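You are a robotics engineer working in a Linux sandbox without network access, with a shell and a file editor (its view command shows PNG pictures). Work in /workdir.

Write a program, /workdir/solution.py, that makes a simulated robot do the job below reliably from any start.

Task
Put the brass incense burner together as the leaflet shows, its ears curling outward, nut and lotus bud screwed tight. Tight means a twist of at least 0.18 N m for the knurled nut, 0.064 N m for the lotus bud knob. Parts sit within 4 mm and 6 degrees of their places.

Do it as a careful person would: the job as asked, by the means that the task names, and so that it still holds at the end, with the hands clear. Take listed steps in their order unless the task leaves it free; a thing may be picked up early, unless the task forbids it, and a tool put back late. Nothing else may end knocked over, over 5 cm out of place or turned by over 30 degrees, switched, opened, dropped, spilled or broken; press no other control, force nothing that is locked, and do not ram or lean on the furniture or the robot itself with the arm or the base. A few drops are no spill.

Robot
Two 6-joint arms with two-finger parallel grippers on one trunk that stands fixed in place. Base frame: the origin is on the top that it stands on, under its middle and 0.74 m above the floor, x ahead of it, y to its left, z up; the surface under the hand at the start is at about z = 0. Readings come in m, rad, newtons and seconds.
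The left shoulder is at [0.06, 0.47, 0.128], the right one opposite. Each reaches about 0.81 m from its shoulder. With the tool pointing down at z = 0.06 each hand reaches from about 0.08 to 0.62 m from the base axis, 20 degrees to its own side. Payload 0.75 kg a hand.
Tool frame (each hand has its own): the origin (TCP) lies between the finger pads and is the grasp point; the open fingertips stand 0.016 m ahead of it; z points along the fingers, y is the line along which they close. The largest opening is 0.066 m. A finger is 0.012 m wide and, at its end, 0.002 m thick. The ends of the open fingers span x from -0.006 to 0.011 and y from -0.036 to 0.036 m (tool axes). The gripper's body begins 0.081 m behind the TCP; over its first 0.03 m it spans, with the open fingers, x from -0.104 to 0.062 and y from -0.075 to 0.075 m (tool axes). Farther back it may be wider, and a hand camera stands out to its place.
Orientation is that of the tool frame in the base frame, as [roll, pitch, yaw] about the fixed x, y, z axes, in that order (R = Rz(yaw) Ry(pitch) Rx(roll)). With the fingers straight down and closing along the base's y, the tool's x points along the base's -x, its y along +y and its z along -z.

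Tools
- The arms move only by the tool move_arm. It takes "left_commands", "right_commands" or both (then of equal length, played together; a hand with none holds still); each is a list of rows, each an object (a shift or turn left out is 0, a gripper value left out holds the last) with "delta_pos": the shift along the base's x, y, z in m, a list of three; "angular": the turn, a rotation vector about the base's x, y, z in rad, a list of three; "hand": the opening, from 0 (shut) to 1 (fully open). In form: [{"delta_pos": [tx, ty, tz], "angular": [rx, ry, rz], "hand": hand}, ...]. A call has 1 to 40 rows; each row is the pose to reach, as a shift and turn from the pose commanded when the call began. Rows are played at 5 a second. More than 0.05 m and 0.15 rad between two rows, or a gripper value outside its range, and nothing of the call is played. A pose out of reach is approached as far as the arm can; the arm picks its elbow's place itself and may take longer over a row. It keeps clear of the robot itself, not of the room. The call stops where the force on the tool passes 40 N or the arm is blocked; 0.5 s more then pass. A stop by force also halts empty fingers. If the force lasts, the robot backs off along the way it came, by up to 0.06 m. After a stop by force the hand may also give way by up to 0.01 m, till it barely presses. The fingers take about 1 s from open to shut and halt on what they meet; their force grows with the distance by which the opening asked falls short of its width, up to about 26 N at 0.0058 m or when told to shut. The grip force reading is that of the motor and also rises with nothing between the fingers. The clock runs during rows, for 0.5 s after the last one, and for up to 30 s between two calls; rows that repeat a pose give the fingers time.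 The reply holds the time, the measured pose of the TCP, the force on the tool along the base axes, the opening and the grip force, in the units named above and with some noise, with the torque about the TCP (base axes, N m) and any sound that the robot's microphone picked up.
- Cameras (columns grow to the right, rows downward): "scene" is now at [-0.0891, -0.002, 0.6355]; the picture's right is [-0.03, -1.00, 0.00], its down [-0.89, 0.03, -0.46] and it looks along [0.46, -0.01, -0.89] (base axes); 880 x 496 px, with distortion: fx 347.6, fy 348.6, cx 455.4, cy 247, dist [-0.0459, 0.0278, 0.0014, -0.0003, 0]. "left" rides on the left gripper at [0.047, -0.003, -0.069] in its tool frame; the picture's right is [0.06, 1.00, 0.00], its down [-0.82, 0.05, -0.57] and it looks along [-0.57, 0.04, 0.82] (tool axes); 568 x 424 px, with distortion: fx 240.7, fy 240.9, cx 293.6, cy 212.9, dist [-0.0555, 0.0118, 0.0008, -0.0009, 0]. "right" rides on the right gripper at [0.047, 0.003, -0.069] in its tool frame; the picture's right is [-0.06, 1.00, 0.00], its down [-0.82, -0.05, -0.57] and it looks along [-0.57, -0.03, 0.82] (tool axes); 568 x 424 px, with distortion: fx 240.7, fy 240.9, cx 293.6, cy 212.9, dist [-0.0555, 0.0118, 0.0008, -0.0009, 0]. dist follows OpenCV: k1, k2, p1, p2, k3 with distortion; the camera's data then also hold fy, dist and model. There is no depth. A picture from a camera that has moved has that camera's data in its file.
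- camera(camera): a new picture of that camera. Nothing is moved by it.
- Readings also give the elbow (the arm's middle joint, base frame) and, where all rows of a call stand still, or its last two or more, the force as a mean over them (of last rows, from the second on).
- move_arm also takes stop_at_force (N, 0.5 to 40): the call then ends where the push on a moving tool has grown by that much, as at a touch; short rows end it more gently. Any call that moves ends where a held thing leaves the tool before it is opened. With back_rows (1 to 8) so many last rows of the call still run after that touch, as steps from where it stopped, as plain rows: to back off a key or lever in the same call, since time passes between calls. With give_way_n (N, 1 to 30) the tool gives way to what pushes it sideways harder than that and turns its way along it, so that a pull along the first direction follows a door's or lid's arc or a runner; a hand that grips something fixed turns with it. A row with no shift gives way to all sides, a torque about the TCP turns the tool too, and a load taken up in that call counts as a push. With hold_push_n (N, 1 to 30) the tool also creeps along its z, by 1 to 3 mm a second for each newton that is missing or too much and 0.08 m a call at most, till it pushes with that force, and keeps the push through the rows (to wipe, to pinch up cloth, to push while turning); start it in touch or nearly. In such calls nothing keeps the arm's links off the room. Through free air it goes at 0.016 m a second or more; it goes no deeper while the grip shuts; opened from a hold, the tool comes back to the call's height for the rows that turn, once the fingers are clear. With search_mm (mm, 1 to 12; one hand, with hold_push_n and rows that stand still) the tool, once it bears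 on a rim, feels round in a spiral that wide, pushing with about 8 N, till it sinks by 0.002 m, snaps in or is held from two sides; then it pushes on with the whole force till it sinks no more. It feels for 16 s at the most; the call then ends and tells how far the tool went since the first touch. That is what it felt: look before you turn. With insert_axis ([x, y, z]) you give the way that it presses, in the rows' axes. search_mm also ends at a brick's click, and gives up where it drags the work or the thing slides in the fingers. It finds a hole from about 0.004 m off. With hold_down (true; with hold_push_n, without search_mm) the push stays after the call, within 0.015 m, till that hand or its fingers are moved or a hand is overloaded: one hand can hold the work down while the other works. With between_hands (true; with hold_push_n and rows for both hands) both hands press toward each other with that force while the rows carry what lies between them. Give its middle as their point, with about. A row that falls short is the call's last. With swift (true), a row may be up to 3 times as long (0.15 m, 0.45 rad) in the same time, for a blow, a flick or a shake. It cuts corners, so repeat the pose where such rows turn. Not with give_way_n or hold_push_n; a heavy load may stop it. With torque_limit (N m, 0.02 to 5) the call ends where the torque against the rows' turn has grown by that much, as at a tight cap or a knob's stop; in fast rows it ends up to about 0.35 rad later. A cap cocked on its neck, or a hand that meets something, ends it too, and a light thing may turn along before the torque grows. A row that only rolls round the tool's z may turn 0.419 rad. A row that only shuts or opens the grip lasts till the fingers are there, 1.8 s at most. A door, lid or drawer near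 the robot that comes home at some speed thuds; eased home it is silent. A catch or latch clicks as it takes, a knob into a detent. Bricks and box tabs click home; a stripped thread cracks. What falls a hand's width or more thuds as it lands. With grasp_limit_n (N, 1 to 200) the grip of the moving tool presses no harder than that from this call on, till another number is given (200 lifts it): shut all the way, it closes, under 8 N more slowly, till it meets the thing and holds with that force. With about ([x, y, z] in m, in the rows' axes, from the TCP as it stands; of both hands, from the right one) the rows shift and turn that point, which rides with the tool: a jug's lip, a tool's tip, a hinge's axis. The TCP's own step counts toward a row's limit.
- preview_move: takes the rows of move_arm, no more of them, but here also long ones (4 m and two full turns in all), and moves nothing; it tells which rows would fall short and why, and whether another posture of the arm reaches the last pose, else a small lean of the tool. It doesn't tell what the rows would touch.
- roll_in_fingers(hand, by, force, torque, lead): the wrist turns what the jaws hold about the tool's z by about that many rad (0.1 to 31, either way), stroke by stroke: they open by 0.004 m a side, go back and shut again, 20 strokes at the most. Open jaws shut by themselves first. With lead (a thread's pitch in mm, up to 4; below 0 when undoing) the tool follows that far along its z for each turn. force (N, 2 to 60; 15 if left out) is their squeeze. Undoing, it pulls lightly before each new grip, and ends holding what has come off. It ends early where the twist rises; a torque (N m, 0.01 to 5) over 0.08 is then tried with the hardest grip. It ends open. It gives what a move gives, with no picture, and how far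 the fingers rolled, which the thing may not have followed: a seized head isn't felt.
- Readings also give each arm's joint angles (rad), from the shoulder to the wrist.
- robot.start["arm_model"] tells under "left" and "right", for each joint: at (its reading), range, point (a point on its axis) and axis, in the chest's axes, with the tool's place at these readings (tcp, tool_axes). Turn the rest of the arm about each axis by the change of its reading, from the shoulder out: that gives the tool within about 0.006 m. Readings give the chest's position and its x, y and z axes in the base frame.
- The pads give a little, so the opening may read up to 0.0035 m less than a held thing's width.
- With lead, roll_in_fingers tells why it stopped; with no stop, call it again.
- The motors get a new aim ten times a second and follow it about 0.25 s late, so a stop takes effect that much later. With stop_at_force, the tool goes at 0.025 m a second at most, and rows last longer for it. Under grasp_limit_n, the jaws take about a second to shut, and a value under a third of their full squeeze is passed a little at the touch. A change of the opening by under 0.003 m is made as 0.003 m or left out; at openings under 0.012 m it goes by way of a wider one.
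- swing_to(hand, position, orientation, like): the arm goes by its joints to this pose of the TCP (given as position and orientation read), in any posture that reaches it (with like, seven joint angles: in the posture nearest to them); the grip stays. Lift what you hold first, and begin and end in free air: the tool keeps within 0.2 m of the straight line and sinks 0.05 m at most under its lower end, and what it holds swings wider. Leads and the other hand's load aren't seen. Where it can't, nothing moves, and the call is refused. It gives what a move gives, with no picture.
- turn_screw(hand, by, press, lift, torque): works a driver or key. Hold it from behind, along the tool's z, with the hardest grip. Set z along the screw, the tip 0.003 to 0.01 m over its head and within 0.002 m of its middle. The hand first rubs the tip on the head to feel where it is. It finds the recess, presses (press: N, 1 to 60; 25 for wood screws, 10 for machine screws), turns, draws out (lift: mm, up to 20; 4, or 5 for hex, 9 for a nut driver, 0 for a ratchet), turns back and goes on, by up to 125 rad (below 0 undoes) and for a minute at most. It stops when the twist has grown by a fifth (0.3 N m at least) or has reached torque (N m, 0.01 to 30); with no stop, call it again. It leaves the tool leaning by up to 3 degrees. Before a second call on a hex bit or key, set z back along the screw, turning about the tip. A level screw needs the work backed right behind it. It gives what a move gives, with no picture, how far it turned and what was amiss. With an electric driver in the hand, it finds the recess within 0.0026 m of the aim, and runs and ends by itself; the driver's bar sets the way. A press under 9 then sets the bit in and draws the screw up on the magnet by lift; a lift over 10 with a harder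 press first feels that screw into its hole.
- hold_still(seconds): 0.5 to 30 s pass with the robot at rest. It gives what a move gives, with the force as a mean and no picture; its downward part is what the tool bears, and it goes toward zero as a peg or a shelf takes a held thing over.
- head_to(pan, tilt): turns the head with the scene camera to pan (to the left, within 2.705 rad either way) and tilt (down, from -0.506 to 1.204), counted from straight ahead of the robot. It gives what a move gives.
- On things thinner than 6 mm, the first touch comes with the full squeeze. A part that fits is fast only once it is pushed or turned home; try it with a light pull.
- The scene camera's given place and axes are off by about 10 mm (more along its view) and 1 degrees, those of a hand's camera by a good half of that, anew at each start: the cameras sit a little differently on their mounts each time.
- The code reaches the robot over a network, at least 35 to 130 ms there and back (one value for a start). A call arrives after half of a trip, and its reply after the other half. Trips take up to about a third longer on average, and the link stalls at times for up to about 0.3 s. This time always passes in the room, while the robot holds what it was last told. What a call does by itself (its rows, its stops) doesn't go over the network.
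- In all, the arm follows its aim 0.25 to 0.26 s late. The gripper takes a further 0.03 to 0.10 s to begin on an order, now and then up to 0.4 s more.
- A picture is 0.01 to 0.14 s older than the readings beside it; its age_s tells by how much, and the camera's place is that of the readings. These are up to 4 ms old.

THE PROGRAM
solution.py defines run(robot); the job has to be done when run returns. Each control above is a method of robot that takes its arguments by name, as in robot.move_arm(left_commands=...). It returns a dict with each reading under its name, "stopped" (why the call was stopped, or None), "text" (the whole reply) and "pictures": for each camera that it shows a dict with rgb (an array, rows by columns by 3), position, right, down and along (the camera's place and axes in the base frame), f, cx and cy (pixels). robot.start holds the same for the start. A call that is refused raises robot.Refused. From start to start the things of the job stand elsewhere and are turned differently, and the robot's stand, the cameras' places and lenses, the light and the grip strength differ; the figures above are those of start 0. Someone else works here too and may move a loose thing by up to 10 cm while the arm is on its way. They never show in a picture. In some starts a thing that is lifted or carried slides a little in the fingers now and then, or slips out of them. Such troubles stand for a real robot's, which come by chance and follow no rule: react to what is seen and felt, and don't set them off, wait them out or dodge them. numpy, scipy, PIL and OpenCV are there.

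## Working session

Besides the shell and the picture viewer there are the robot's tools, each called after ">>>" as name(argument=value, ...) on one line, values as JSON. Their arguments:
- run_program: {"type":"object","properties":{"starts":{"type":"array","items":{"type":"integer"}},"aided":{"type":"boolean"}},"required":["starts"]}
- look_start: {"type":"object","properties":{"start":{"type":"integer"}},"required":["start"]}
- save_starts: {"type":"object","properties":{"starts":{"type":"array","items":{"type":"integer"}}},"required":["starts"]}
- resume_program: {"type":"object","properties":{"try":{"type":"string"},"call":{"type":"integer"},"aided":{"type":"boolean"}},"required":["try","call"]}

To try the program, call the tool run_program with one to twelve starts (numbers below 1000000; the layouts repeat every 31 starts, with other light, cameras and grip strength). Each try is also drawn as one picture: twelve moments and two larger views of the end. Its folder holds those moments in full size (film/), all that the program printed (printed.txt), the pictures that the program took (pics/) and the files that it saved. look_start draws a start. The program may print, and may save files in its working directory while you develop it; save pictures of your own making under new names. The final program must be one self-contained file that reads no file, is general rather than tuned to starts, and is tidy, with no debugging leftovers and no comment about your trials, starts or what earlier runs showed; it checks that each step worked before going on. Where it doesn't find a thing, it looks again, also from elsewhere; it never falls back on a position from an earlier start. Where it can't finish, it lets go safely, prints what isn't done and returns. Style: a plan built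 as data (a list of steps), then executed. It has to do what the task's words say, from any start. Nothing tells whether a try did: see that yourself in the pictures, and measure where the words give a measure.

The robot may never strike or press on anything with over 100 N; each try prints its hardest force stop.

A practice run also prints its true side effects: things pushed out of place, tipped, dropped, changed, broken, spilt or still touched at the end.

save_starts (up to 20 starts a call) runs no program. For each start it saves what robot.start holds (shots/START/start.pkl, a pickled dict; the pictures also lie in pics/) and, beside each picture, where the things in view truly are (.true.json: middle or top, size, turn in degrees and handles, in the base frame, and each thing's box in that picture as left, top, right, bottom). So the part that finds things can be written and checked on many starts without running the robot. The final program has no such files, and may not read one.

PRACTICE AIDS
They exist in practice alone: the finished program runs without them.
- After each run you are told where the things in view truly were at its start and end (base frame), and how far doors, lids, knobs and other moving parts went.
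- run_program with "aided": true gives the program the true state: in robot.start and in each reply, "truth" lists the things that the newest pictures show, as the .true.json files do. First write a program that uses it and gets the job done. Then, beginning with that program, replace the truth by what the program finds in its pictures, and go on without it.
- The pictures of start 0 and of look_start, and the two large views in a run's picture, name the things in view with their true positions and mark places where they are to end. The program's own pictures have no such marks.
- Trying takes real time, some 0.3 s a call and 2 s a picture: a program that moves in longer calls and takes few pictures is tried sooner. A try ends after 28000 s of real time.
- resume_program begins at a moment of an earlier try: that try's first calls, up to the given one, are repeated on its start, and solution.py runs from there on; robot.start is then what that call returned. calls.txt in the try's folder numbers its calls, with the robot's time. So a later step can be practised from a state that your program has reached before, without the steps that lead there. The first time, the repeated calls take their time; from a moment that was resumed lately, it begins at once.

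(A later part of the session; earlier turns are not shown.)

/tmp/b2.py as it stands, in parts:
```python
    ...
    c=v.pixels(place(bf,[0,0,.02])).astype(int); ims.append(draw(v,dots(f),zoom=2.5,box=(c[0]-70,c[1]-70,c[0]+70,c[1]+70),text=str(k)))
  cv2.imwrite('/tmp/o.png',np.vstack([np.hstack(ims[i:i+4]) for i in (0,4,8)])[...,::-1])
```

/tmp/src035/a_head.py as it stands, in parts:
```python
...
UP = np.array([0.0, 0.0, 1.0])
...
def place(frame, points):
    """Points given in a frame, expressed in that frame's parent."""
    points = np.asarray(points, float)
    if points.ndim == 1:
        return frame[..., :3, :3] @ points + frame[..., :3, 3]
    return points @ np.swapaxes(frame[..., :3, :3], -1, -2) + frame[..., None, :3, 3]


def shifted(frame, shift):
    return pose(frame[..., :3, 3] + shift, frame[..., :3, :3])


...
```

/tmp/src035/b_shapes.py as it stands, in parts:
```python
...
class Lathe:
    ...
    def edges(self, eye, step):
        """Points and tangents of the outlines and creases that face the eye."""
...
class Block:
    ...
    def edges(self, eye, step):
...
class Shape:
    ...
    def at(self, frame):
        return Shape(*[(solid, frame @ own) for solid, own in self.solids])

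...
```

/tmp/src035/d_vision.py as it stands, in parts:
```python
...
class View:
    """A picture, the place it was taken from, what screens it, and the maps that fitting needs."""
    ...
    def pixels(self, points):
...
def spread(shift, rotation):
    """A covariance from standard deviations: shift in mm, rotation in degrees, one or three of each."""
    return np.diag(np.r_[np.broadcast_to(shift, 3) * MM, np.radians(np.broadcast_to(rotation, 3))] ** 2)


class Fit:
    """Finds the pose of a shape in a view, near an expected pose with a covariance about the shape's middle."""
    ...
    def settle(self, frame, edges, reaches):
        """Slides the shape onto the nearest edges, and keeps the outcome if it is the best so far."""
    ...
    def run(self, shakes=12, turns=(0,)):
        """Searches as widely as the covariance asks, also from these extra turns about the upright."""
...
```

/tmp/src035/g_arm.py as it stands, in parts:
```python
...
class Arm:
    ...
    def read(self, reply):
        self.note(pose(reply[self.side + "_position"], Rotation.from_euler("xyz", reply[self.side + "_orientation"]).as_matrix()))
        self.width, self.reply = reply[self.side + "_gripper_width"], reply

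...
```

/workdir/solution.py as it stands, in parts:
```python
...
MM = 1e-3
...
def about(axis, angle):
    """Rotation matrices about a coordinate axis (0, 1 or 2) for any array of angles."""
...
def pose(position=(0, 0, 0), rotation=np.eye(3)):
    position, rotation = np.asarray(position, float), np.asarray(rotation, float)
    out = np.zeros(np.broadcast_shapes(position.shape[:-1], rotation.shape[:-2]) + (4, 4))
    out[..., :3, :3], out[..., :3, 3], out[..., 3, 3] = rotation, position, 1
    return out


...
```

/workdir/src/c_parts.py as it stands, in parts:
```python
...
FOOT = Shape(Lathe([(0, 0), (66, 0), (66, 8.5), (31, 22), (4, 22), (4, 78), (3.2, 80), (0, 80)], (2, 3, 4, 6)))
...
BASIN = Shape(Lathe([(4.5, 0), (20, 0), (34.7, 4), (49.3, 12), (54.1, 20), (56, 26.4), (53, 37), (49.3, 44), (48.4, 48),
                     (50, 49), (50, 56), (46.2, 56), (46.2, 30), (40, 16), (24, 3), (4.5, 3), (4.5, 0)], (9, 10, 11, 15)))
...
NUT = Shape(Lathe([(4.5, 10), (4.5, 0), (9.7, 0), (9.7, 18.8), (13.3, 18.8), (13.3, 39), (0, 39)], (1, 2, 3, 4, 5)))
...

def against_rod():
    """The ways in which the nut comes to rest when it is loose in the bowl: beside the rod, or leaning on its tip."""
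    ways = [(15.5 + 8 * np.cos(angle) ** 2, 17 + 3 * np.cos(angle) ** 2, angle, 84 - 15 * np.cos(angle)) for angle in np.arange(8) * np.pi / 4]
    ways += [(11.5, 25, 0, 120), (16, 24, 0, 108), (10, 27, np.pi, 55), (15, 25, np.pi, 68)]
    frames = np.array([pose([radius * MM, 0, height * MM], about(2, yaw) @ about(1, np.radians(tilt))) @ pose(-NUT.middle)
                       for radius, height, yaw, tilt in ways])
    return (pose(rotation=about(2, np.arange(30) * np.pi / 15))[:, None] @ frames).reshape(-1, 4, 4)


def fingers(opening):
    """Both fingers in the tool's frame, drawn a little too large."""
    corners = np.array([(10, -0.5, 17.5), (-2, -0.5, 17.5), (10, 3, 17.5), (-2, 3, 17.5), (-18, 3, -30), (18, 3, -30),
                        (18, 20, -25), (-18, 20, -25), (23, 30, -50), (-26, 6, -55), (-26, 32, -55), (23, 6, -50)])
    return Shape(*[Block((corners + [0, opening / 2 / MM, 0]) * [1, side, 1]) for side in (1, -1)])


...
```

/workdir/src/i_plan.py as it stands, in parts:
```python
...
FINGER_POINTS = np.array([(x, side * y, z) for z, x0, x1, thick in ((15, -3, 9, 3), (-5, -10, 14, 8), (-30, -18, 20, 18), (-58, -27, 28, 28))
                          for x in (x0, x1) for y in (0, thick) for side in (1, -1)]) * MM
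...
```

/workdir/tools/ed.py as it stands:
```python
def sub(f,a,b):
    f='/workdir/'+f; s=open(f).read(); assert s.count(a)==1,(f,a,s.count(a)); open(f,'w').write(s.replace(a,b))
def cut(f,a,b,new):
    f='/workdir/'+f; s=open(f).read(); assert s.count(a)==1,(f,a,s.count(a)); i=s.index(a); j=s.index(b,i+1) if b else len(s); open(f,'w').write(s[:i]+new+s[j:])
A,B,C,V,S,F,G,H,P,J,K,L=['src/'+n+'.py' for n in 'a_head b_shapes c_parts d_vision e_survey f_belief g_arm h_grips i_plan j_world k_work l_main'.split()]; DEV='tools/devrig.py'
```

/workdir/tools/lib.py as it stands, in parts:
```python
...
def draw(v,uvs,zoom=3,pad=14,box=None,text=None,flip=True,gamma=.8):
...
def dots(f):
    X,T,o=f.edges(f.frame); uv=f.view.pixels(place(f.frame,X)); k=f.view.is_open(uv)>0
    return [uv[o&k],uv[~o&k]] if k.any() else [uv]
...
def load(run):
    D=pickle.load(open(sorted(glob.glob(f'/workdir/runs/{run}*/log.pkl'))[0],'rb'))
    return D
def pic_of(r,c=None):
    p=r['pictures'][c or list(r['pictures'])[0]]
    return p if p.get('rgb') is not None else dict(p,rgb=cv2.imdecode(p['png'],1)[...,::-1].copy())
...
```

```bash
cd /workdir; cat > /tmp/b7.py <<'E'
import sys; sys.path.insert(0,'/tmp')
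from b2 import *
D=load('037_start200'); L=D['log']; ims=[]
for k in (45,57,116):
    n=[n for n in D['notes'] if n['call']==k-1 and n['name']=='bowl'][0]
    v=View(pic_of(L[k][2]),n['cam']); bf=n['frame']
    others=BASIN.at(bf)+FOOT.at(shifted(bf,-.06*UP))
    frames=bf@against_rod()
    fits=[Fit(v,NUT,frame,spread([2,2,1],[4,4,7]),others) for frame in frames]
    for fit in fits: fit.settle(fit.frame,fit.edges(fit.frame),(6,4,3,2))
    lean=sorted([f for i,f in enumerate(fits) if i%12 in (8,9)],key=lambda f:-f.merit)[:4]
    print(k,[(round(f.quality,2),round(f.merit,2),f.count) for f in lean], 'top', [round(f.merit,2) for f in sorted(fits,key=lambda f:-f.merit)[:10]])
    lean=sorted([f.run(8) for f in lean],key=lambda f:-f.merit); f=lean[0]
    print('  ',[(round(f.quality,2),round(f.merit,2),f.count) for f in lean])
    c=v.pixels(place(bf,[0,0,.02])).astype(int); ims.append(draw(v,dots(f),zoom=4,box=(c[0]-60,c[1]-70,c[0]+60,c[1]+50),text=str(k)))
cv2.imwrite('/tmp/o.png',np.hstack([cv2.resize(i,(450,450)) for i in ims])[...,::-1])
E
python /tmp/b7.py; sed -n 1,137p src/b_shapes.py
```

```text
45 [(np.float64(0.17), np.float64(0.17), np.float32(117.0)), (np.float64(0.16), np.float64(0.16), np.float32(117.0)), (np.float64(0.16), np.float64(0.15), np.float32(117.0)), (np.float64(0.15), np.float64(0.15), np.float32(117.0))] top [np.float64(0.25), np.float64(0.23), np.float64(0.21), np.float64(0.2), np.float64(0.2), np.float64(0.19), np.float64(0.19), np.float64(0.18), np.float64(0.18), np.float64(0.18)]
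   [(np.float64(0.19), np.float64(0.19), np.float32(117.0)), (np.float64(0.18), np.float64(0.18), np.float32(117.0)), (np.float64(0.18), np.float64(0.17), np.float32(117.0)), (np.float64(0.15), np.float64(0.14), np.float32(117.0))]
57 [(np.float64(0.19), np.float64(0.18), np.float32(121.0)), (np.float64(0.15), np.float64(0.15), np.float32(121.0)), (np.float64(0.15), np.float64(0.15), np.float32(121.0)), (np.float64(0.15), np.float64(0.14), np.float32(121.0))] top [np.float64(0.28), np.float64(0.24), np.float64(0.2), np.float64(0.2), np.float64(0.19), np.float64(0.19), np.float64(0.19), np.float64(0.19), np.float64(0.19), np.float64(0.19)]
   [(np.float64(0.2), np.float64(0.2), np.float32(121.0)), (np.float64(0.19), np.float64(0.19), np.float32(121.0)), (np.float64(0.19), np.float64(0.19), np.float32(123.0)), (np.float64(0.19), np.float64(0.18), np.float32(121.0))]
116 [(np.float64(0.16), np.float64(0.15), np.float32(121.0)), (np.float64(0.13), np.float64(0.13), np.float32(121.0)), (np.float64(0.13), np.float64(0.12), np.float32(121.0)), (np.float64(0.13), np.float64(0.12), np.float32(121.0))] top [np.float64(0.23), np.float64(0.21), np.float64(0.21), np.float64(0.2), np.float64(0.18), np.float64(0.18), np.float64(0.17), np.float64(0.17), np.float64(0.17), np.float64(0.16)]
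   [(np.float64(0.17), np.float64(0.17), np.float32(121.0)), (np.float64(0.15), np.float64(0.15), np.float32(121.0)), (np.float64(0.15), np.float64(0.15), np.float32(121.0)), (np.float64(0.12), np.float64(0.12), np.float32(121.0))]

# ---------------------------------------------------------------- shapes

class Lathe:
    """A turned solid: a closed outline of (radius, height) in mm, and which of its corners show as creases."""

    def __init__(self, outline, creases=()):
        self.outline = np.array(outline, float) * MM
        self.creases = creases
        ring = about(2, np.arange(24) * np.pi / 12)[:, :, 0]
        rings = np.array([ring * r + UP * z for r, z in self.outline])
        self.corners = rings.reshape(-1, 3)
        self.hulls = np.concatenate([rings[:-1], rings[1:]], 1)

    def edges(self, eye, step):
        """Points and tangents of the outlines and creases that face the eye."""
        start, run = self.outline[:-1], np.diff(self.outline, axis=0)
        length = np.linalg.norm(run, axis=1)
        normal = np.c_[run[:, 1], -run[:, 0]] / length[:, None]
        facing = normal[:, 0] * np.hypot(eye[0], eye[1])
        limit = normal[:, 0] * start[:, 0] + normal[:, 1] * (start[:, 1] - eye[2])
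        rows = []
        for i, (r, z) in enumerate(start):
            if abs(limit[i]) < facing[i]:
                count = max(round(length[i] / step), 1)
                along = start[i] + (np.arange(count)[:, None] + 0.5) / count * run[i]
                for angle in np.arccos(limit[i] / facing[i]) * np.array([1, -1]):
                    rows.append(np.c_[along, np.tile([angle, *run[i] / length[i], 0], (count, 1))])
            if r > 0.5 * MM:
                angle = np.linspace(0, 2 * np.pi, max(int(2 * np.pi * r / step), 16), endpoint=False)
                before, after = (facing[j] * np.cos(angle) > limit[j] for j in (i - 1, i))
                angle = angle[(before != after) | (before & (i in self.creases))]
                rows.append(np.outer(angle, [0, 0, 1, 0, 0, 0]) + [r, z, 0, 0, 0, 1])
        r, z, angle, out, up, around = np.concatenate(rows).T
        c, s = np.cos(angle + np.arctan2(eye[1], eye[0])), np.sin(angle + np.arctan2(eye[1], eye[0]))
        return np.c_[r * c, r * s, z], np.c_[out * c - around * s, out * s + around * c, up]

    def last_hit(self, points, rays):
        """How far along each ray the solid is last met; minus infinity for a miss."""
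        start, run = self.outline[:-1], np.diff(self.outline, axis=0)
        rise = np.where(abs(run[:, 1]) < 1e-6, 1e-6, run[:, 1])
        height = points[:, 2:] - start[:, 1]
        radius, growth = start[:, 0] + run[:, 0] / rise * height, run[:, 0] / rise * rays[:, 2:]
        a = (rays[:, :2] ** 2).sum(1)[:, None] - growth ** 2 + 1e-12
        b = (points[:, :2] * rays[:, :2]).sum(1)[:, None] - radius * growth
        gap = b * b - a * ((points[:, :2] ** 2).sum(1)[:, None] - radius ** 2)
        far = (np.multiply.outer([1, -1], np.sqrt(np.maximum(gap, 0))) - b) / a
        share = (height + far * rays[:, 2:]) / rise
        return np.where((gap > 0) & (share >= 0) & (share <= 1), far, -np.inf).max((0, 2))


class Block:
    """A convex solid, given by its corners in mm."""

    def __init__(self, corners):
        self.corners = np.array(corners, float) * MM
        self.hulls = self.corners[None]
        hull = ConvexHull(self.corners)
        self.planes = hull.equations
        self.sides = [(*np.delete(hull.simplices[f], k), f, g) for f in range(len(hull.simplices))
                      for k, g in enumerate(hull.neighbors[f])
                      if f < g and self.planes[f, :3] @ self.planes[g, :3] < 0.9999]

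    def edges(self, eye, step):
        facing = self.planes @ np.r_[eye, 1] > 0
        points, tangents = [np.zeros((0, 3))], [np.zeros((0, 3))]
        for a, b, f, g in self.sides:
            if facing[f] != facing[g] or facing[f] and self.planes[f, :3] @ self.planes[g, :3] < 0.5:
                run = self.corners[b] - self.corners[a]
                count = max(round(np.linalg.norm(run) / step), 1)
                points.append(self.corners[a] + (np.arange(count)[:, None] + 0.5) / count * run)
                tangents.append(np.tile(unit(run), (count, 1)))
        return np.concatenate(points), np.concatenate(tangents)

    def last_hit(self, points, rays):
        slope = rays @ self.planes[:, :3].T + 1e-12
        far = -(points @ self.planes[:, :3].T + self.planes[:, 3]) / slope
        enter, leave = np.where(slope < 0, far, -np.inf).max(1), np.where(slope > 0, far, np.inf).min(1)
        return np.where(enter < leave, leave, -np.inf)


def slab(outline, thickness, y=0):
    """A convex outline in x and z, drawn out along y."""
    return Block([(x, y + side * thickness / 2, z) for x, z in outline for side in (-1, 1)])


def box(x0, x1, width, z0, z1, y=0):
    return slab([(x0, z0), (x1, z0), (x1, z1), (x0, z1)], width, y)


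class Shape:
    """Solids that move together, each with its pose in the shape's frame."""

    def __init__(self, *solids):
        self.solids = [s if isinstance(s, tuple) else (s, np.eye(4)) for s in solids]

    def __add__(self, other):
        return Shape(*self.solids, *other.solids)

    def at(self, frame):
        return Shape(*[(solid, frame @ own) for solid, own in self.solids])

    @cached_property
    def corners(self):
        return np.concatenate([place(own, solid.corners) for solid, own in self.solids])

    @cached_property
    def middle(self):
        return (self.corners.min(0) + self.corners.max(0)) / 2

    @cached_property
    def hulls(self):
        """Sets of points whose convex hulls together cover the shape."""
        return [hull for solid, own in self.solids for hull in place(own, solid.hulls)]

    def last_hit(self, points, rays):
        far = np.full(len(points), -np.inf)
        for solid, own in self.solids:
            far = np.maximum(far, solid.last_hit((points - own[:3, 3]) @ own[:3, :3], rays @ own[:3, :3]))
        return far

    def edges(self, eye, step, others=None):
        """The edges seen from the eye: points, tangents, and whether only the room lies beyond each."""
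        points, tangents = [], []
        for solid, own in self.solids:
            p, t = solid.edges(place(inverse(own), eye), step)
            points.append(place(own, p))
            tangents.append(t @ own[:3, :3].T)
        points, tangents = np.concatenate(points), np.concatenate(tangents)
        everything = self + others if others else self
        seen = everything.last_hit(points, unit(eye - points)) < 1.5 * MM
        points, tangents = points[seen], tangents[seen]
        rays = unit(eye - points)
        aside = unit(np.cross(rays, tangents)) * 1.2 * MM
        left, right = (np.isfinite(everything.last_hit(points + side * aside, rays)) for side in (1, -1))
        return points, np.where((left & ~right)[:, None], -tangents, tangents), left != right
```

View /tmp/o.png

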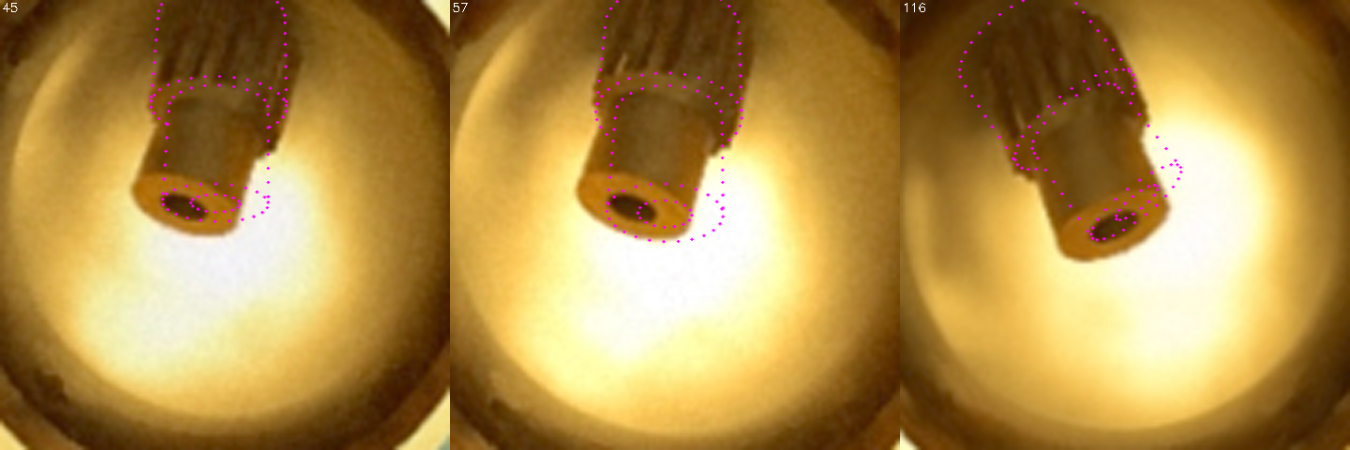

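```bash
cd /workdir/tools; python - <<'E'
from ed import *
sub(C,"    ways += [(11.5, 25, 0, 120), (16, 24, 0, 108), (10, 27, np.pi, 55), (15, 25, np.pi, 68)]\n",
"    ways += [(11.5, 25, skew + flip * np.pi, 120 - 62 * flip) for skew in (-0.6, -0.3, 0, 0.3, 0.6) for flip in (0, 1)]\n    ways += [(16, 24, 0, 108), (15, 25, np.pi, 68)]\n")
E
cd /workdir; time python /tmp/b4.py
```

```text
45 q 0.49 m 0.49 [ 0.4  0.3 -0.6] tilt 122/120 [ 9.  7. -3.]
57 q 0.48 m 0.48 [ 0.5  0.5 -0.2] tilt 122/120 [ 9.  7. -3.]
116 q 0.47 m 0.47 [0.2 0.6 0. ] tilt 122/120 [ 9.  7. -3.]
real	0m11.179s
user	0m11.204s
sys	0m0.118s
```

View /tmp/o.png

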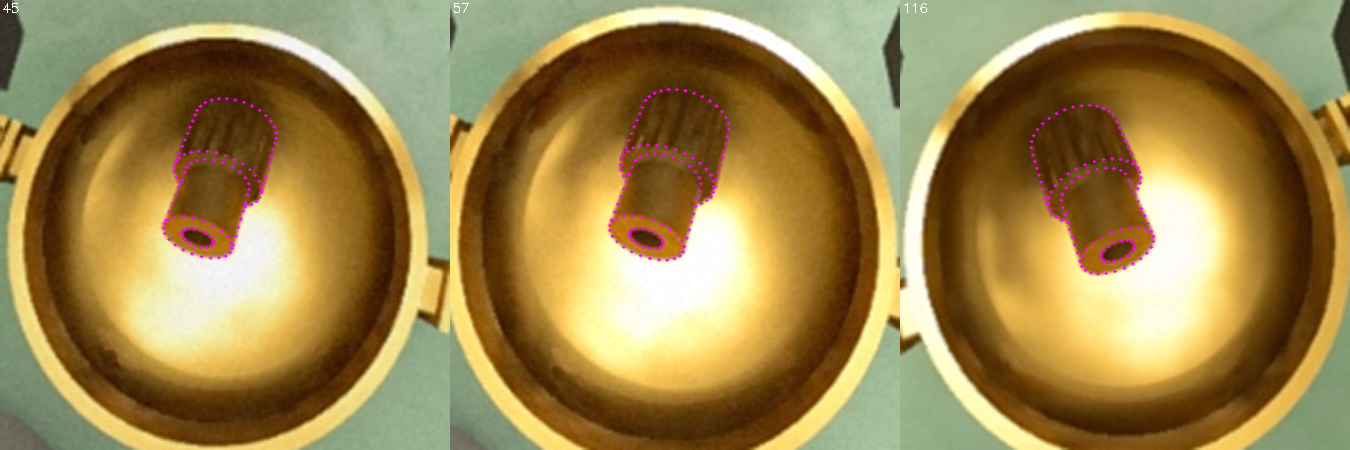

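```bash
cd /workdir; python /tmp/b2.py; sed -n 55,274p src/i_plan.py
```

```text
21 q 0.51 m 0.51 [-1.2  0.5 -0.1] tilt 70/69 other 0.29 4s
25 q 0.53 m 0.53 [-1.1  0.6  0.2] tilt 70/69 other 0.24 3s
46 q 0.54 m 0.53 [-1.1 -0.1  0.5] tilt 69/69 other 0.27 4s
50 q 0.51 m 0.50 [-0.6  0.6  0.1] tilt 70/69 other 0.23 3s
89 q 0.52 m 0.50 [-0.9  0.2 -0.2] tilt 79/82 other 0.36 3s
120 q 0.51 m 0.47 [-0.4 -0.2 -1.6] tilt 80/82 other 0.23 4s
137 q 0.53 m 0.50 [-0.1  0.3 -0.4] tilt 80/82 other 0.35 4s
154 q 0.53 m 0.49 [-0.1  0.1 -0.2] tilt 80/82 other 0.34 3s
171 q 0.55 m 0.52 [-0.1  0.1 -0.3] tilt 80/82 other 0.27 4s
205 q 0.47 m 0.47 [-0.5 -0.6  0.2] tilt 83/86 other 0.25 3s
231 q 0.53 m 0.51 [ 0.1 -0.7  0. ] tilt 81/84 other 0.36 4s
259 q 0.53 m 0.51 [-0.4  0.5 -0.9] tilt 83/86 other 0.41 4s


def room_in_bowl(points):
    """For each set of points, given in the bowl's frame, its least distance from the inner wall and from the rod."""
    radius, height = np.hypot(points[..., 0], points[..., 1]) / MM, points[..., 2] / MM
    wall = np.interp(height, (3, 16, 30, 62, 63), (24, 40, 46.2, 46.2, 200)) - radius
    return np.min([wall, height - 3, np.maximum(radius - 6, height - 20)], 0).min(-1) * MM


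def arm_columns(arm):
    """Columns that cover a hand and its forearm where they are."""
    links = arm.links(arm.posture)
    hand = place(links[5], np.array([(0, 0, -10), (0, 0, -95), (-75, 0, -100), (45, 0, -85), (0, 0, -170)]) * MM)
    points = np.r_[hand, place(links[3], np.outer([0, -0.1, -0.2], UP))]
    radii = [0.04, 0.08, 0.045, 0.03, 0.06, 0.04, 0.04, 0.04]
    return [(x, y, radius, z + radius) for (x, y, z), radius in zip(points, radii)]


def tight_cost(room):
    return np.where(room < 3 * MM, np.inf, (np.maximum(0.03 - room, 0) / 0.012) ** 2 + 20 * ramp(room, 7 * MM, 4 * MM))


def stretch_cost(q):
    """A nearly straight arm reads its own friction as a great force, and stops for it."""
    return (np.maximum(0.95 - q[..., 2], 0) / 0.12) ** 2


def posture_cost(q):
    margin = np.minimum(q - JOINT_LOW, JOINT_HIGH - q)
    cost = (np.maximum(1 - margin / [0.2, 0.2, 0.6, 0.5, 0.3, 0.4], 0) ** 2).sum(-1) + 0.03 * q[..., 5] ** 2 + 0.15 * q[..., 3] ** 2
    return np.where(margin.min(-1) < -0.02, np.inf, cost + stretch_cost(q) + 20 * ramp(margin.min(-1), 0.06, 0.02))


def backed_off(tools, distance=BACK_OFF):
    """Where the hand waits before it takes a thing, and after it has let go."""
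    return shifted(tools, unit(UP - tools[..., :3, 2]) * distance)


def cheapest(index, costs, size):
    """The least cost for each value of the index."""
    out = np.full(size, np.inf)
    np.minimum.at(out, index, costs)
    return out


@dataclass
class Options:
    """Ways to hold a thing: in which of the poses asked, by which arm and grip, spun to which frame, at what cost."""
    state: np.ndarray
    hold: np.ndarray
    spin: np.ndarray
    frame: np.ndarray
    cost: np.ndarray


@dataclass
class Move:
    """One carry: who holds the thing how, its frame before and after, and whether that is its goal."""
    arm: Arm
    grip: Grip
    start: np.ndarray
    end: np.ndarray
    final: bool
    cost: float


class Planner:
    """Chooses arm and grip and, where one grip cannot do it all, the places to set a thing down on the way."""

    def __init__(self, arms, thing, columns, burner, spots=SPOTS):
        self.arms, self.thing, self.columns, self.burner, self.spots = arms, thing, list(columns), list(burner), spots
        self.present_grip = thing.grip and replace(thing.grip, frame=inverse(thing.local))
        self.grips = thing.kind.grips + ([self.present_grip] if thing.grip else [])
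        self.holds = [(arm, grip) for arm in arms for grip in self.grips]

    def options(self, frames, lift=0.04, on_burner=False, upright=False):
        held = np.array([grip.frame for grip in self.grips])
        opening, extra = np.array([(grip.opening, grip.cost) for grip in self.grips]).T
        spun = frames[:, None] @ self.thing.kind.spins
        upward = np.einsum("sni,gij->sngj", spun[..., 2, :3], held[:, :3, :3])
        state, spin, grip = np.nonzero((upward[..., 2] < (-0.99 if upright else -0.5)) & (abs(upward[..., 1]) < 0.25))
        tools, found = spun[state, spin] @ held[grip], []
        obstacles = (self.columns, self.burner) if on_burner else (self.columns + self.burner, [])
        for k, arm in enumerate(self.arms):
            postures = arm.backward(np.array([tools, backed_off(tools), shifted(tools, lift * UP)]))
            cost = posture_cost(postures).max(0) + extra[grip]
            ok = np.isfinite(cost)
            cost[ok] += tight_cost(arm_clearance(arm, postures[0, ok], opening[grip[ok]], *obstacles))
            ok = np.isfinite(cost)
            found.append((state[ok], k * len(held) + grip[ok], spin[ok], spun[state[ok], spin[ok]], cost[ok]))
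        return Options(*map(np.concatenate, zip(*found)))

    def starts(self):
        """The ways to take the thing from where it is; those near a grip that failed cost more."""
        thing = self.thing
        if thing.grip:
            hold = (self.arms.index(thing.parent) + 1) * len(self.grips) - 1
            return Options(*np.array([[0], [hold], [0]]), thing.frame[None], np.zeros(1))
        starts = self.options(thing.frame[None], on_burner=thing.on_burner)
        for k, (hold, frame) in enumerate(zip(starts.hold, starts.frame)):
            arm, grip = self.holds[hold]
            starts.cost[k] += 3 * sum(arm is other and gap(frame @ grip.frame, tool)[1] < 0.3 for other, tool in thing.failed)
        return starts

    def direct_costs(self, goals, lift):
        """For each goal on the burner, the cost of carrying the thing there in one grip."""
        starts, ends = self.starts(), self.options(goals, lift, on_burner=True)
        return cheapest(ends.state, ends.cost + cheapest(starts.hold, starts.cost, len(self.holds))[ends.hold], len(goals))

    def slide(self, goal):
        """The best way to draw the thing straight over the table to a goal, or as far toward it as one grip goes.
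        It has to be pushed by the flat of a pad, or it would slip out sideways."""
        start, spins, shares = self.thing.frame, self.thing.kind.spins, np.linspace(0, 1, 9)
        frames, shift = between(start, goal, shares), (goal - start)[:3, 3]
        ways = self.options(frames, lift=0)
        costs = np.full((len(shares), len(self.holds), len(spins)), np.inf)
        costs[ways.state, ways.hold, ways.spin] = ways.cost + 30 * (ways.frame[:, :3, 0] @ unit(shift)) ** 2
        left = np.where(shares < 1, HOP_COST + 40 * (1 - shares) * np.linalg.norm(shift), 0)
        costs = np.maximum.accumulate(costs)[3:] + left[3:, None, None]
        stop, hold, spin = np.unravel_index(costs.argmin(), costs.shape)
        return Move(*self.holds[hold], start @ spins[spin], frames[3 + stop] @ spins[spin], True, costs.min())

    def drag(self):
        """The best way to draw a cornered thing into the open, pinched across in whatever way it lies."""
        thing, columns = self.thing, self.columns + self.burner
        yaw, pitch, depth = np.array(list(product(np.arange(24) * np.pi / 12, np.linspace(-1, 1, 7), (0.009, 0.013)))).T
        tools = tool_at(thing.middle, yaw, pitch) @ pose(np.outer(-depth, UP))
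        openings = 2 * abs(place(inverse(tools), thing.solid.corners)[..., 1]).max(-1) + 0.01
        shifts = np.linspace(0, 0.09, 4)[:, None, None] * about(2, np.arange(16) * np.pi / 8)[:, :, 0]
        lanes = thing.middle + shifts
        room = room_at(lanes.reshape(-1, 3), columns).reshape(4, -1)
        off_table = np.linalg.norm(lanes[-1, :, None, :2] - self.spots[:, :2], axis=2).min(1) > 0.03
        lane_costs = np.where(off_table | (room.min(0) < min(room[0, 0], 0.03)), np.inf, 60 * np.maximum(0.11 - room[-1], 0))
        ways = shifted(tools[:, None, None], shifts)
        costs = []
        for arm in self.arms:
            postures = arm.backward(ways)
            hand_room = arm_clearance(arm, postures, np.minimum(openings + 0.006, FULL_OPENING)[:, None, None], columns)
            own = posture_cost(arm.backward(backed_off(tools))) + 400 * depth - 3.6 + np.where(openings > FULL_OPENING, np.inf, 0)
            costs.append((posture_cost(postures) + tight_cost(hand_room)).max(1) + own[:, None] + lane_costs)
        k, tool, lane = np.unravel_index(np.argmin(costs), np.shape(costs))
        grip = Grip(inverse(thing.frame) @ tools[tool], 0, min(openings[tool] + 0.006, FULL_OPENING), 0)
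        return Move(self.arms[k], grip, thing.frame, shifted(thing.frame, shifts[-1, lane]), False, np.min(costs))

    def fish(self):
        """The best way to pinch the nut, by its sleeve or its head, where it lies loose in the bowl."""
        thing = self.thing
        pinches = [grip for height, width in ((6, 19.4), (11, 19.4), (24, 26.6), (28, 26.6), (33, 26.6))
                   for grip in grips((0, 0, height), width, range(-165, 181, 15), range(0, 360, 12), depth=12, aside=3, room=11)]
        tools, openings = thing.frame @ np.array([grip.frame for grip in pinches]), np.array([grip.opening for grip in pinches])
        ways = np.array([tools, backed_off(tools, 0.015), backed_off(tools)])
        room = room_in_bowl(place(inverse(thing.parent.frame) @ ways, FINGER_POINTS + FINGER_SIDES * openings[:, None, None])).min(0)
        costs = [np.where(tools[:, 2, 2] > -0.7, np.inf, (np.maximum(8 * MM - room, 0) / MM) ** 2 / 2) + posture_cost(postures).max(0)
                 + tight_cost(arm_clearance(arm, postures[0], openings, self.columns, self.burner))
                 + sum(3 * (arm is other) * (np.einsum("kij,ij->k", tools[:, :3, :3], tool[:3, :3]) > 2.8) for other, tool in thing.failed)
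                 for arm in self.arms for postures in [arm.backward(ways)]]
        if not np.isfinite(costs).any():
            raise Trouble("no hand gets at the nut in the bowl")
        k, best = np.unravel_index(np.argmin(costs), np.shape(costs))
        return Move(self.arms[k], pinches[best], thing.frame, thing.frame, False, np.min(costs))

    def rests(self, *more_ways):
        """Poses on free spots of the table, and what each costs."""
        kind, spots = self.thing.kind, self.spots
        ways = [(pose(rotation=about(2, yaw)) @ rest, kind.rest_cost + 12 * (k >= len(kind.rests)))
                for k, rest in enumerate((*kind.rests, *kind.makeshift, *more_ways)) for yaw in kind.yaws(rest, 8)]
        lies, extra = map(np.array, zip(*ways))
        room = room_at(spots, self.columns + self.burner) - np.linalg.norm(place(lies, kind.shape.corners)[..., :2], axis=2).max()
        cost = tight_cost(room - 6 * MM) + abs(spots[:, 1]) + 10 * np.maximum(0.08 - room, 0)
        if self.burner:
            cost += 60 * np.maximum(ELBOW_ROOM - np.linalg.norm(spots[:, :2] - self.burner[0][:2], axis=1), 0)
        best = np.argsort(cost + 4 * abs(spots[:, 1]))[:min(np.isfinite(cost).sum(), 1500 // len(lies))]
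        return (pose(spots[best])[:, None] @ lies).reshape(-1, 4, 4), (cost[best, None] + extra).ravel()

    def choose(self, goals, costs, **manner):
        """The first move on the cheapest way to one of the goals."""
        starts, ends = self.starts(), self.options(goals, **manner)
        hold, frame, cost = ends.hold, ends.frame, ends.cost + costs[ends.state]
        onward = cheapest(hold, cost, len(self.holds))
        if not (starts.cost + onward[starts.hold] < 1.5 * HOP_COST).any():
            frames, spot_costs = self.rests()
            rests = self.options(frames)
            retaken = rests.cost + np.array([np.inf if grip is self.present_grip else 0 for _, grip in self.holds])[rests.hold]
            for _ in range(3):
                further = cheapest(rests.state, retaken + onward[rests.hold], len(frames)) + spot_costs + HOP_COST
                via = rests.cost + further[rests.state]
                onward = np.minimum(onward, cheapest(rests.hold, via, len(self.holds)))
            hold, frame, cost = np.r_[hold, rests.hold], np.r_[frame, rests.frame], np.r_[cost, via]
        total = starts.cost + onward[starts.hold]
        if not np.isfinite(total).any():
            raise Trouble(f"no way to bring the {self.thing.name} to its place")
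        first = total.argmin()
        last = np.where(hold == starts.hold[first], cost, np.inf).argmin()
        return Move(*self.holds[starts.hold[first]], starts.frame[first], frame[last], last < len(ends.hold), total[first])


def route(arm, goal, opening, columns):
    """True postures that take the arm, and what it holds, to a pose past all columns."""
    def raised(frame, height):
        return np.clip(arm.backward(shifted(frame, max(height - frame[2, 3], 0) * UP)), JOINT_LOW + 0.05, JOINT_HIGH - 0.05)

    start, best = arm.frame, (np.inf, None)
    load = place(arm.load.local, arm.load.shape.corners[::3]) if arm.load else np.zeros((1, 3))
    for height in (0, 0.1, 0.13, 0.16, 0.19, 0.22, 0.26, 0.3, 0.34):
        first, last = raised(start, height), raised(goal, height)
        middle = (first + last) / 2
        drawn_in = arm.backward(tool_at(arm.shoulder * [1, 1, 0] + [0.28 * np.cos(middle[0]), 0.28 * np.sin(middle[0]), height],
                                        middle[0] - middle[5]))
        for corners in ([first, last], [first, middle + [0, -0.25, 0.3, 0, -0.05, 0], last], [first, drawn_in, last]):
            corners = [arm.posture, *corners, arm.backward(goal)]
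            postures = np.concatenate([np.linspace(a, b, int((abs(b - a) / JOINT_STEP).max()) + 2)[1:]
                                       for a, b in zip(corners, corners[1:]) if abs(b - a).max() > 0.005] or [corners[-1:]])
            carried = place(arm.forward(postures), load)
            room = np.min([arm_clearance(arm, postures, opening, columns), clearance(carried, columns), carried[..., 2].min(-1)], 0)
            cost = 3 * height + (0.05 + (np.maximum(0.03 - room, 0) / 0.012) ** 3 + 0.2 * stretch_cost(postures)).sum()
            if cost < best[0] and arm.reaches(postures):
                best = cost, postures
    if best[1] is None:
        raise Trouble(f"the {arm.side} arm finds no way there")
    return best[1]
```

```bash
cd /workdir; cat /tmp/t8.py; ls /tmp/b*.py; cat /tmp/b3.py /tmp/b5.py 2>/dev/null | head -60
```

```text
def adopt(robot, built):
    """state from truth after a resume of a tidy try"""
    global REC
    st = dict(robot.start); st['pictures'] = {}; truth = {}
    for c in ('left', 'right', 'scene'):
        r = robot.camera(camera=c); st['pictures'][c] = r['pictures'][c]
    st['truth'] = r['truth']; st.setdefault('head pan, tilt', r.get('head pan, tilt'))
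    class R:
        start = st; Refused = robot.Refused
        def __getattr__(s, n): return getattr(robot, n)
    w = rig(R()); T = w.things; tr = REC.truth
    say({n: (o['centre'], o['yaw'], o['tilt']) for n, o in tr.items() if n != 'ears'}, [(o['centre'], o['yaw']) for o in tr['ears']], st['head pan, tilt'])
    for arm in w.arms: arm.restate(); w.calibrate(arm)
    T['foot'].lay(pose(np.array(tr['foot']['centre']) * [1, 1, 0]), 2, 5)
    for act, step in PLAN:
        if step.support and step.part in built:
            seat = step.seats[1 if step.part == 'second ear' else 0]
            if step.part == 'bowl': seat = above(60, [np.radians(tr['bowl']['yaw'] + YAW_FIX)])[0]
            T[step.part].put(T[step.support], seat, spread(.5, 1)); T[step.part].seated = True
    return w
YAW_FIX = 0
def run(robot):
    r = robot.camera(camera='scene')
    high = [o for o in r['truth'] if 'neck' in o['name'] and o['centre'][2] > .1]
    built = ('stem', 'bowl', 'nut', 'first ear', 'second ear', 'neck') if high else ('stem', 'bowl')
    lost = 'cup' if high else 'nut'
    w = adopt(robot, built); T = w.things
    _wrap(World, 'look_in_bowl', after=lambda r, w, t: say('IN BOWL', r, r and true_err(t), r and np.degrees(np.arctan2(t.frame[1, 2], t.frame[0, 2])), REC.truth['nut']['yaw']))
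    _wrap(World, 'go_to_see', after=lambda r, w, p, *a, **k: say('SEE', p * 1e3, k.get('height'), r.side, 'pitch %.0f' % np.degrees(np.arcsin(-r.frame[2, 0]))))
    T[lost].lay(pose([.25, -.17, 0] if high else [.2, .03, 0]), 3, 5)
    keep = T[lost].local; T[lost].local = None
    w.missing = [T[n] for n in LARGE + SMALL if n not in (*built, 'foot', lost)]
    if high:
        T['stand'].lay(pose(np.array(REC.truth['stand']['centre']) * [1, 1, 0], about(2, np.radians(REC.truth['stand']['yaw']))), 3, 5); w.missing.remove(T['stand'])
    w.find()
    for arm in w.arms: w.take_bearings(arm)
    T[lost].local = keep; w.lose(T[lost]); mark(w, 'lost')
    try: w.find()
    except Trouble: pass
    k = [i for i, (a, s) in enumerate(PLAN) if s.part == lost and s.support][0]
    if high: steps(w, k, k + 1)
    else:
        nut = T['nut']; rng = np.random.default_rng(3)
        def fish_and_drop(self, step):
            if nut.adrift:
                if not self.look_in_bowl(nut): raise self.lose(nut)
                self.take(nut, self.planner(nut).fish())
            if not nut.grip: return
            arm = nut.parent; say('FISHED', true_err(nut)); arm.line(shifted(arm.frame, .02 * UP), .008, free=False)
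            a = rng.uniform(0, 7); tool = turned(arm.frame, rng.uniform(-.9, .9) * UP, nut.middle)
            if not arm.reaches(arm.backward(tool)): tool = arm.frame
            arm.line(shifted(tool, (T['bowl'].middle - nut.middle) * [1, 1, 0] + .014 * about(2, a)[:, 0]))
            arm.open_to(.04); th = self.detach(arm); th.hollows.clear(); th.failed.clear(); self.lose(th)
            arm.line(shifted(arm.frame, .03 * UP))
            self.viewpoints = lambda: []
            if self.look_in_bowl(th): self.missing.clear()
            del self.viewpoints
        try:
            for _ in range(3): w.perform(fish_and_drop, None)
        except Trouble: pass
        PLAN[k] = (Work.put_on, PLAN[k][1]); steps(w, k, k + 1)
/tmp/b.py
/tmp/b1.py
/tmp/b2.py
/tmp/b3.py
/tmp/b4.py
/tmp/b5.py
/tmp/b6.py
/tmp/b7.py
/tmp/bun.py
import sys; sys.path.insert(0,'/tmp')
from v3 import *
rng=np.random.default_rng(1); A=against_rod().reshape(30,10,4,4)
for k in range(10):
    out=[];t=time.time()
    for s in rng.choice(31,5,replace=False):
        step,things,leaf,ways=[x for x in ST[s] if x[0]['part']=='nut'][0]
        w=Work(R(st0)); w.leaflet=leaf; w.table=np.array([[1.,0,-.55]])
        for nm,(p,l) in things.items(): w.things[nm].put(p and w.things[p],l,spread(1,1))
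        th=w.things['nut']; b=w.things['bowl']; th.put(b,A[rng.integers(30),k],spread(1,1))
        m=w.planner(th).fish(); T=m.start@m.grip.frame
        room=room_in_bowl(place(inverse(b.frame)@T,FINGER_POINTS+FINGER_SIDES*m.grip.opening))
        m.arm.reading=m.arm.backward(shifted(T,.035*UP)); th.put(m.arm,inverse(m.grip.frame),spread(1,1)); th.grip=m.grip; m.arm.load=th
        st=Step(**step)
        try: n=w.planner(th).choose(*w.seats(st),lift=st.lift,on_burner=True,upright=True); n='%.0f'%n.cost
        except Trouble: n='NONE'
        out.append('%s h%.0f c%.0f room %.1f lean %.0f >%s'%(m.arm.side[0],1e3*place(m.grip.frame,[.003,0,.012])[2],m.cost,1e3*room,np.degrees(np.arccos(-T[2,2])),n))
    print(k,' | '.join(out),'%.0fs'%(time.time()-t),flush=True)
import sys; sys.path.insert(0,'/workdir/tools')
from lib import *
D=load('037_start200'); L=D['log']; ims=[]
for k in (60,63,70,83,86,96):
    im=pic_of(L[k][2])['rgb'][::-1,::-1,::-1].copy(); cv2.putText(im,str(k),(5,20),0,.7,(255,255,255),2); ims.append(im)
cv2.imwrite('/tmp/o.png',np.vstack([np.hstack(ims[:3]),np.hstack(ims[3:])]))
S=D['states']['lost'][1]; print(np.round(S['leaflet'],2)[[0,8,9,17]],S['table'].round(2))
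```

```bash
cd /workdir; sed -i 's/reshape(30,10,4,4)/reshape(30,20,4,4)/; s/for k in range(10):/for k in (10,11,12,13,14,18,19):/; s/choice(31,5/choice(31,4/' /tmp/b3.py; timeout 400 python /tmp/b3.py; cat src/[a-y]_*.py > /tmp/tidy.py; python -m pyflakes /tmp/tidy.py 2>&1 | head; awk 'length>140' /tmp/tidy.py | wc -l
```

```text
10 r h6 c0 room 8.8 lean 0 >10 | r h11 c0 room 9.1 lean 10 >10 | l h6 c0 room 8.8 lean 0 >10 | r h6 c0 room 8.8 lean 0 >11 21s
11 r h28 c0 room 9.3 lean 10 >11 | r h28 c0 room 8.5 lean 10 >11 | r h28 c0 room 9.3 lean 17 >10 | l h28 c0 room 9.5 lean 13 >5 23s
12 r h6 c0 room 9.5 lean 10 >11 | r h6 c0 room 9.5 lean 10 >10 | r h6 c0 room 9.5 lean 10 >11 | l h11 c0 room 9.4 lean 15 >10 20s
13 l h33 c0 room 13.5 lean 13 >4 | l h28 c0 room 12.8 lean 13 >5 | r h28 c0 room 11.6 lean 10 >11 | r h33 c0 room 12.9 lean 10 >5 21s
14 r h6 c0 room 8.8 lean 0 >10 | r h6 c0 room 8.8 lean 0 >11 | r h11 c0 room 7.9 lean 15 >10 | r h6 c0 room 8.8 lean 0 >11 20s
18 r h6 c0 room 9.3 lean 12 >10 | r h11 c0 room 9.3 lean 3 >10 | r h6 c0 room 9.3 lean 12 >10 | r h6 c0 room 9.5 lean 3 >10 20s
19 r h24 c0 room 11.9 lean 8 >10 | l h24 c0 room 9.0 lean 7 >10 | r h33 c0 room 13.0 lean 8 >5 | l h33 c0 room 13.0 lean 8 >5 21s
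python3.13: No module named pyflakes
2
```

```bash
cd /workdir; awk 'length>140 {print FILENAME": "FNR": "$0}' src/*.py; python - <<'E'
import ast,re
s=open('/tmp/tidy.py').read(); t=ast.parse(s)
names=set()
for n in ast.walk(t):
    if isinstance(n,(ast.FunctionDef,ast.ClassDef)): names.add(n.name)
for n in t.body:
    if isinstance(n,ast.Assign):
        for x in n.targets:
            for y in ast.walk(x):
                if isinstance(y,ast.Name): names.add(y.id)
    if isinstance(n,(ast.Import,ast.ImportFrom)):
        for a in n.names: names.add(a.asname or a.name)
print([n for n in sorted(names) if len(re.findall(r'\b'+n+r'\b',s))<2])
print(re.findall(r'open\(|truth|pickle|start \d',s))
E
```

```text
src/c_parts.py: 65:     ways = [(15.5 + 8 * np.cos(angle) ** 2, 17 + 3 * np.cos(angle) ** 2, angle, 84 - 15 * np.cos(angle)) for angle in np.arange(8) * np.pi / 4]
src/i_plan.py: 4: FINGER_POINTS = np.array([(x, side * y, z) for z, x0, x1, thick in ((15, -3, 9, 3), (-5, -10, 14, 8), (-30, -18, 20, 18), (-58, -27, 28, 28))
['__add__', '__post_init__']
['open(', 'open(', 'open(']
```

```bash
cd /workdir; python - <<'E'
p='src/c_parts.py'; s=open(p).read()
a=s.index('def against_rod():'); b=s.index('def fingers(')
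s=s[:a]+'''def against_rod():
    """The ways in which the nut comes to rest when it is loose in the bowl: beside the rod, or leaning on its tip."""
    beside = [(15.5 + 8 * np.cos(yaw) ** 2, 17 + 3 * np.cos(yaw) ** 2, yaw, 84 - 15 * np.cos(yaw)) for yaw in np.arange(8) * np.pi / 4]
    leaning = [(11.5, 25, yaw + skew, tilt) for skew in (-0.6, -0.3, 0, 0.3, 0.6) for yaw, tilt in ((0, 120), (np.pi, 58))]
    frames = np.array([pose([radius * MM, 0, height * MM], about(2, yaw) @ about(1, np.radians(tilt))) @ pose(-NUT.middle)
                       for radius, height, yaw, tilt in (*beside, *leaning, (16, 24, 0, 108), (15, 25, np.pi, 68))])
    return (pose(rotation=about(2, np.arange(30) * np.pi / 15))[:, None] @ frames).reshape(-1, 4, 4)


'''+s[b:]
open(p,'w').write(s)
E
python /tmp/b4.py; sed -n 1,54p src/i_plan.py; cat src/[a-y]_*.py > solution.py; python -c "import solution; print('ok')"; cp solution.py tools/sol038.py; rm -rf /tmp/src038; cp -r src /tmp/src038
```

```text
45 q 0.49 m 0.49 [ 0.4  0.3 -0.6] tilt 122/120 [ 9.  7. -3.]
57 q 0.48 m 0.48 [ 0.5  0.5 -0.2] tilt 122/120 [ 9.  7. -3.]
116 q 0.47 m 0.47 [0.2 0.6 0. ] tilt 122/120 [ 9.  7. -3.]

# ---------------------------------------------------------------- keeping clear, and choosing grips and ways

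FINGER_POINTS = np.array([(x, side * y, z) for z, x0, x1, thick in ((15, -3, 9, 3), (-5, -10, 14, 8), (-30, -18, 20, 18), (-58, -27, 28, 28))
                          for x in (x0, x1) for y in (0, thick) for side in (1, -1)]) * MM
FINGER_SIDES = np.tile([[0, 0.5, 0], [0, -0.5, 0]], (len(FINGER_POINTS) // 2, 1))
HAND_POINTS = np.array([(x, y, -81) for x in (-35, 40) for y in (-75, -38, 0, 38, 75)]
                       + [(x, y, -111) for x in (-35, 40) for y in (-75, 75)] + [(0, -75, -81), (0, 75, -81)]
                       + [(x, y, z) for y in (-25, 25) for x, z in ((-70, -85), (-104, -85), (-115, -125), (58, -60), (62, -81),
                                                                   (62, -110), (40, -160), (-60, -160), (30, -210), (-30, -210))]) * MM
ROBOT_COLUMNS = np.array([(0, 0, 0.05, 0.06), *[(x, 0, 0.04, 0.8) for x in (0, -0.05, -0.1)],
                          *[(x, y, radius, top) for y in (-0.47, 0.47)
                            for x, radius, top in ((0.06, 0.112, 0.008), (0.06, 0.09, 0.1), (0.06, 0.065, 0.18), (-0.08, 0.08, 0.05))]])
SPOTS = np.array([(x, y, 0) for x in np.arange(0.0, 0.5, 0.025) for y in np.arange(-0.45, 0.451, 0.025)])
BACK_OFF = 0.04
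HOP_COST = 3.0
ELBOW_ROOM = 0.19
JOINT_STEP = np.array([0.06, 0.06, 0.07, 0.1, 0.1, 0.11])


def columns_of(shape):
    """Upright cylinders (x, y, radius, top) that cover a shape."""
    found = []
    for hull in shape.hulls:
        centre = (hull.min(0) + hull.max(0))[:2] / 2
        found.append((*centre, max(np.linalg.norm(hull[:, :2] - centre, axis=1).max(), 0.012), hull[:, 2].max()))
    kept = []
    for x, y, radius, top in sorted(found, key=lambda column: -column[2] - column[3]):
        if not any(np.hypot(x - a, y - b) + radius < r + 5 * MM and top < t + 3 * MM for a, b, r, t in kept):
            kept.append((x, y, radius, top))
    return np.array(kept)


def clearance(points, columns):
    """For each set of points, its least distance from the columns."""
    least = np.full(points.shape[:-2], np.inf)
    for x, y, radius, top in columns:
        distance = np.maximum(np.hypot(points[..., 0] - x, points[..., 1] - y) - radius, points[..., 2] - top)
        least = np.minimum(least, distance.min(-1))
    return least


def room_at(spots, columns):
    return clearance(spots[:, None] - UP, columns)


def arm_clearance(arm, postures, opening, columns, touchable=()):
    """How far hand and forearm keep from table and columns; the fingers may go among the touchable ones."""
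    links = arm.links(postures)
    hand = place(links[5], HAND_POINTS)
    tips = place(links[5], FINGER_POINTS + FINGER_SIDES * np.asarray(opening)[..., None, None])
    forearm = place(links[3], np.outer([0, -0.07, -0.14, -0.21, -0.28], UP))
    return np.min([clearance(hand, [*columns, *touchable]), hand[..., 2].min(-1) + 3 * MM, clearance(tips, columns) + 4 * MM,
                   3 * tips[..., 2].min(-1) + 8 * MM, clearance(forearm, [*columns, *touchable]) - 0.03], 0)
ok
```

```bash
cd /workdir; python - <<'E'
p='src/i_plan.py'; s=open(p).read()
a='''FINGER_POINTS = np.array([(x, side * y, z) for z, x0, x1, thick in ((15, -3, 9, 3), (-5, -10, 14, 8), (-30, -18, 20, 18), (-58, -27, 28, 28))
'''
b='''FINGER_POINTS = np.array([(x, side * y, z)
                          for z, x0, x1, thick in ((15, -3, 9, 3), (-5, -10, 14, 8), (-30, -18, 20, 18), (-58, -27, 28, 28))
'''
assert a in s; open(p,'w').write(s.replace(a,b))
E
cat src/[a-y]_*.py > solution.py; python -c "import solution; print('ok', solution.FINGER_POINTS.shape)"; cp solution.py tools/sol038.py; rm -rf /tmp/src038; cp -r src /tmp/src038; md5sum solution.py
```

```text
ok (32, 3)
098c25a579db4c8f79676e09f7870f0f  solution.py
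```

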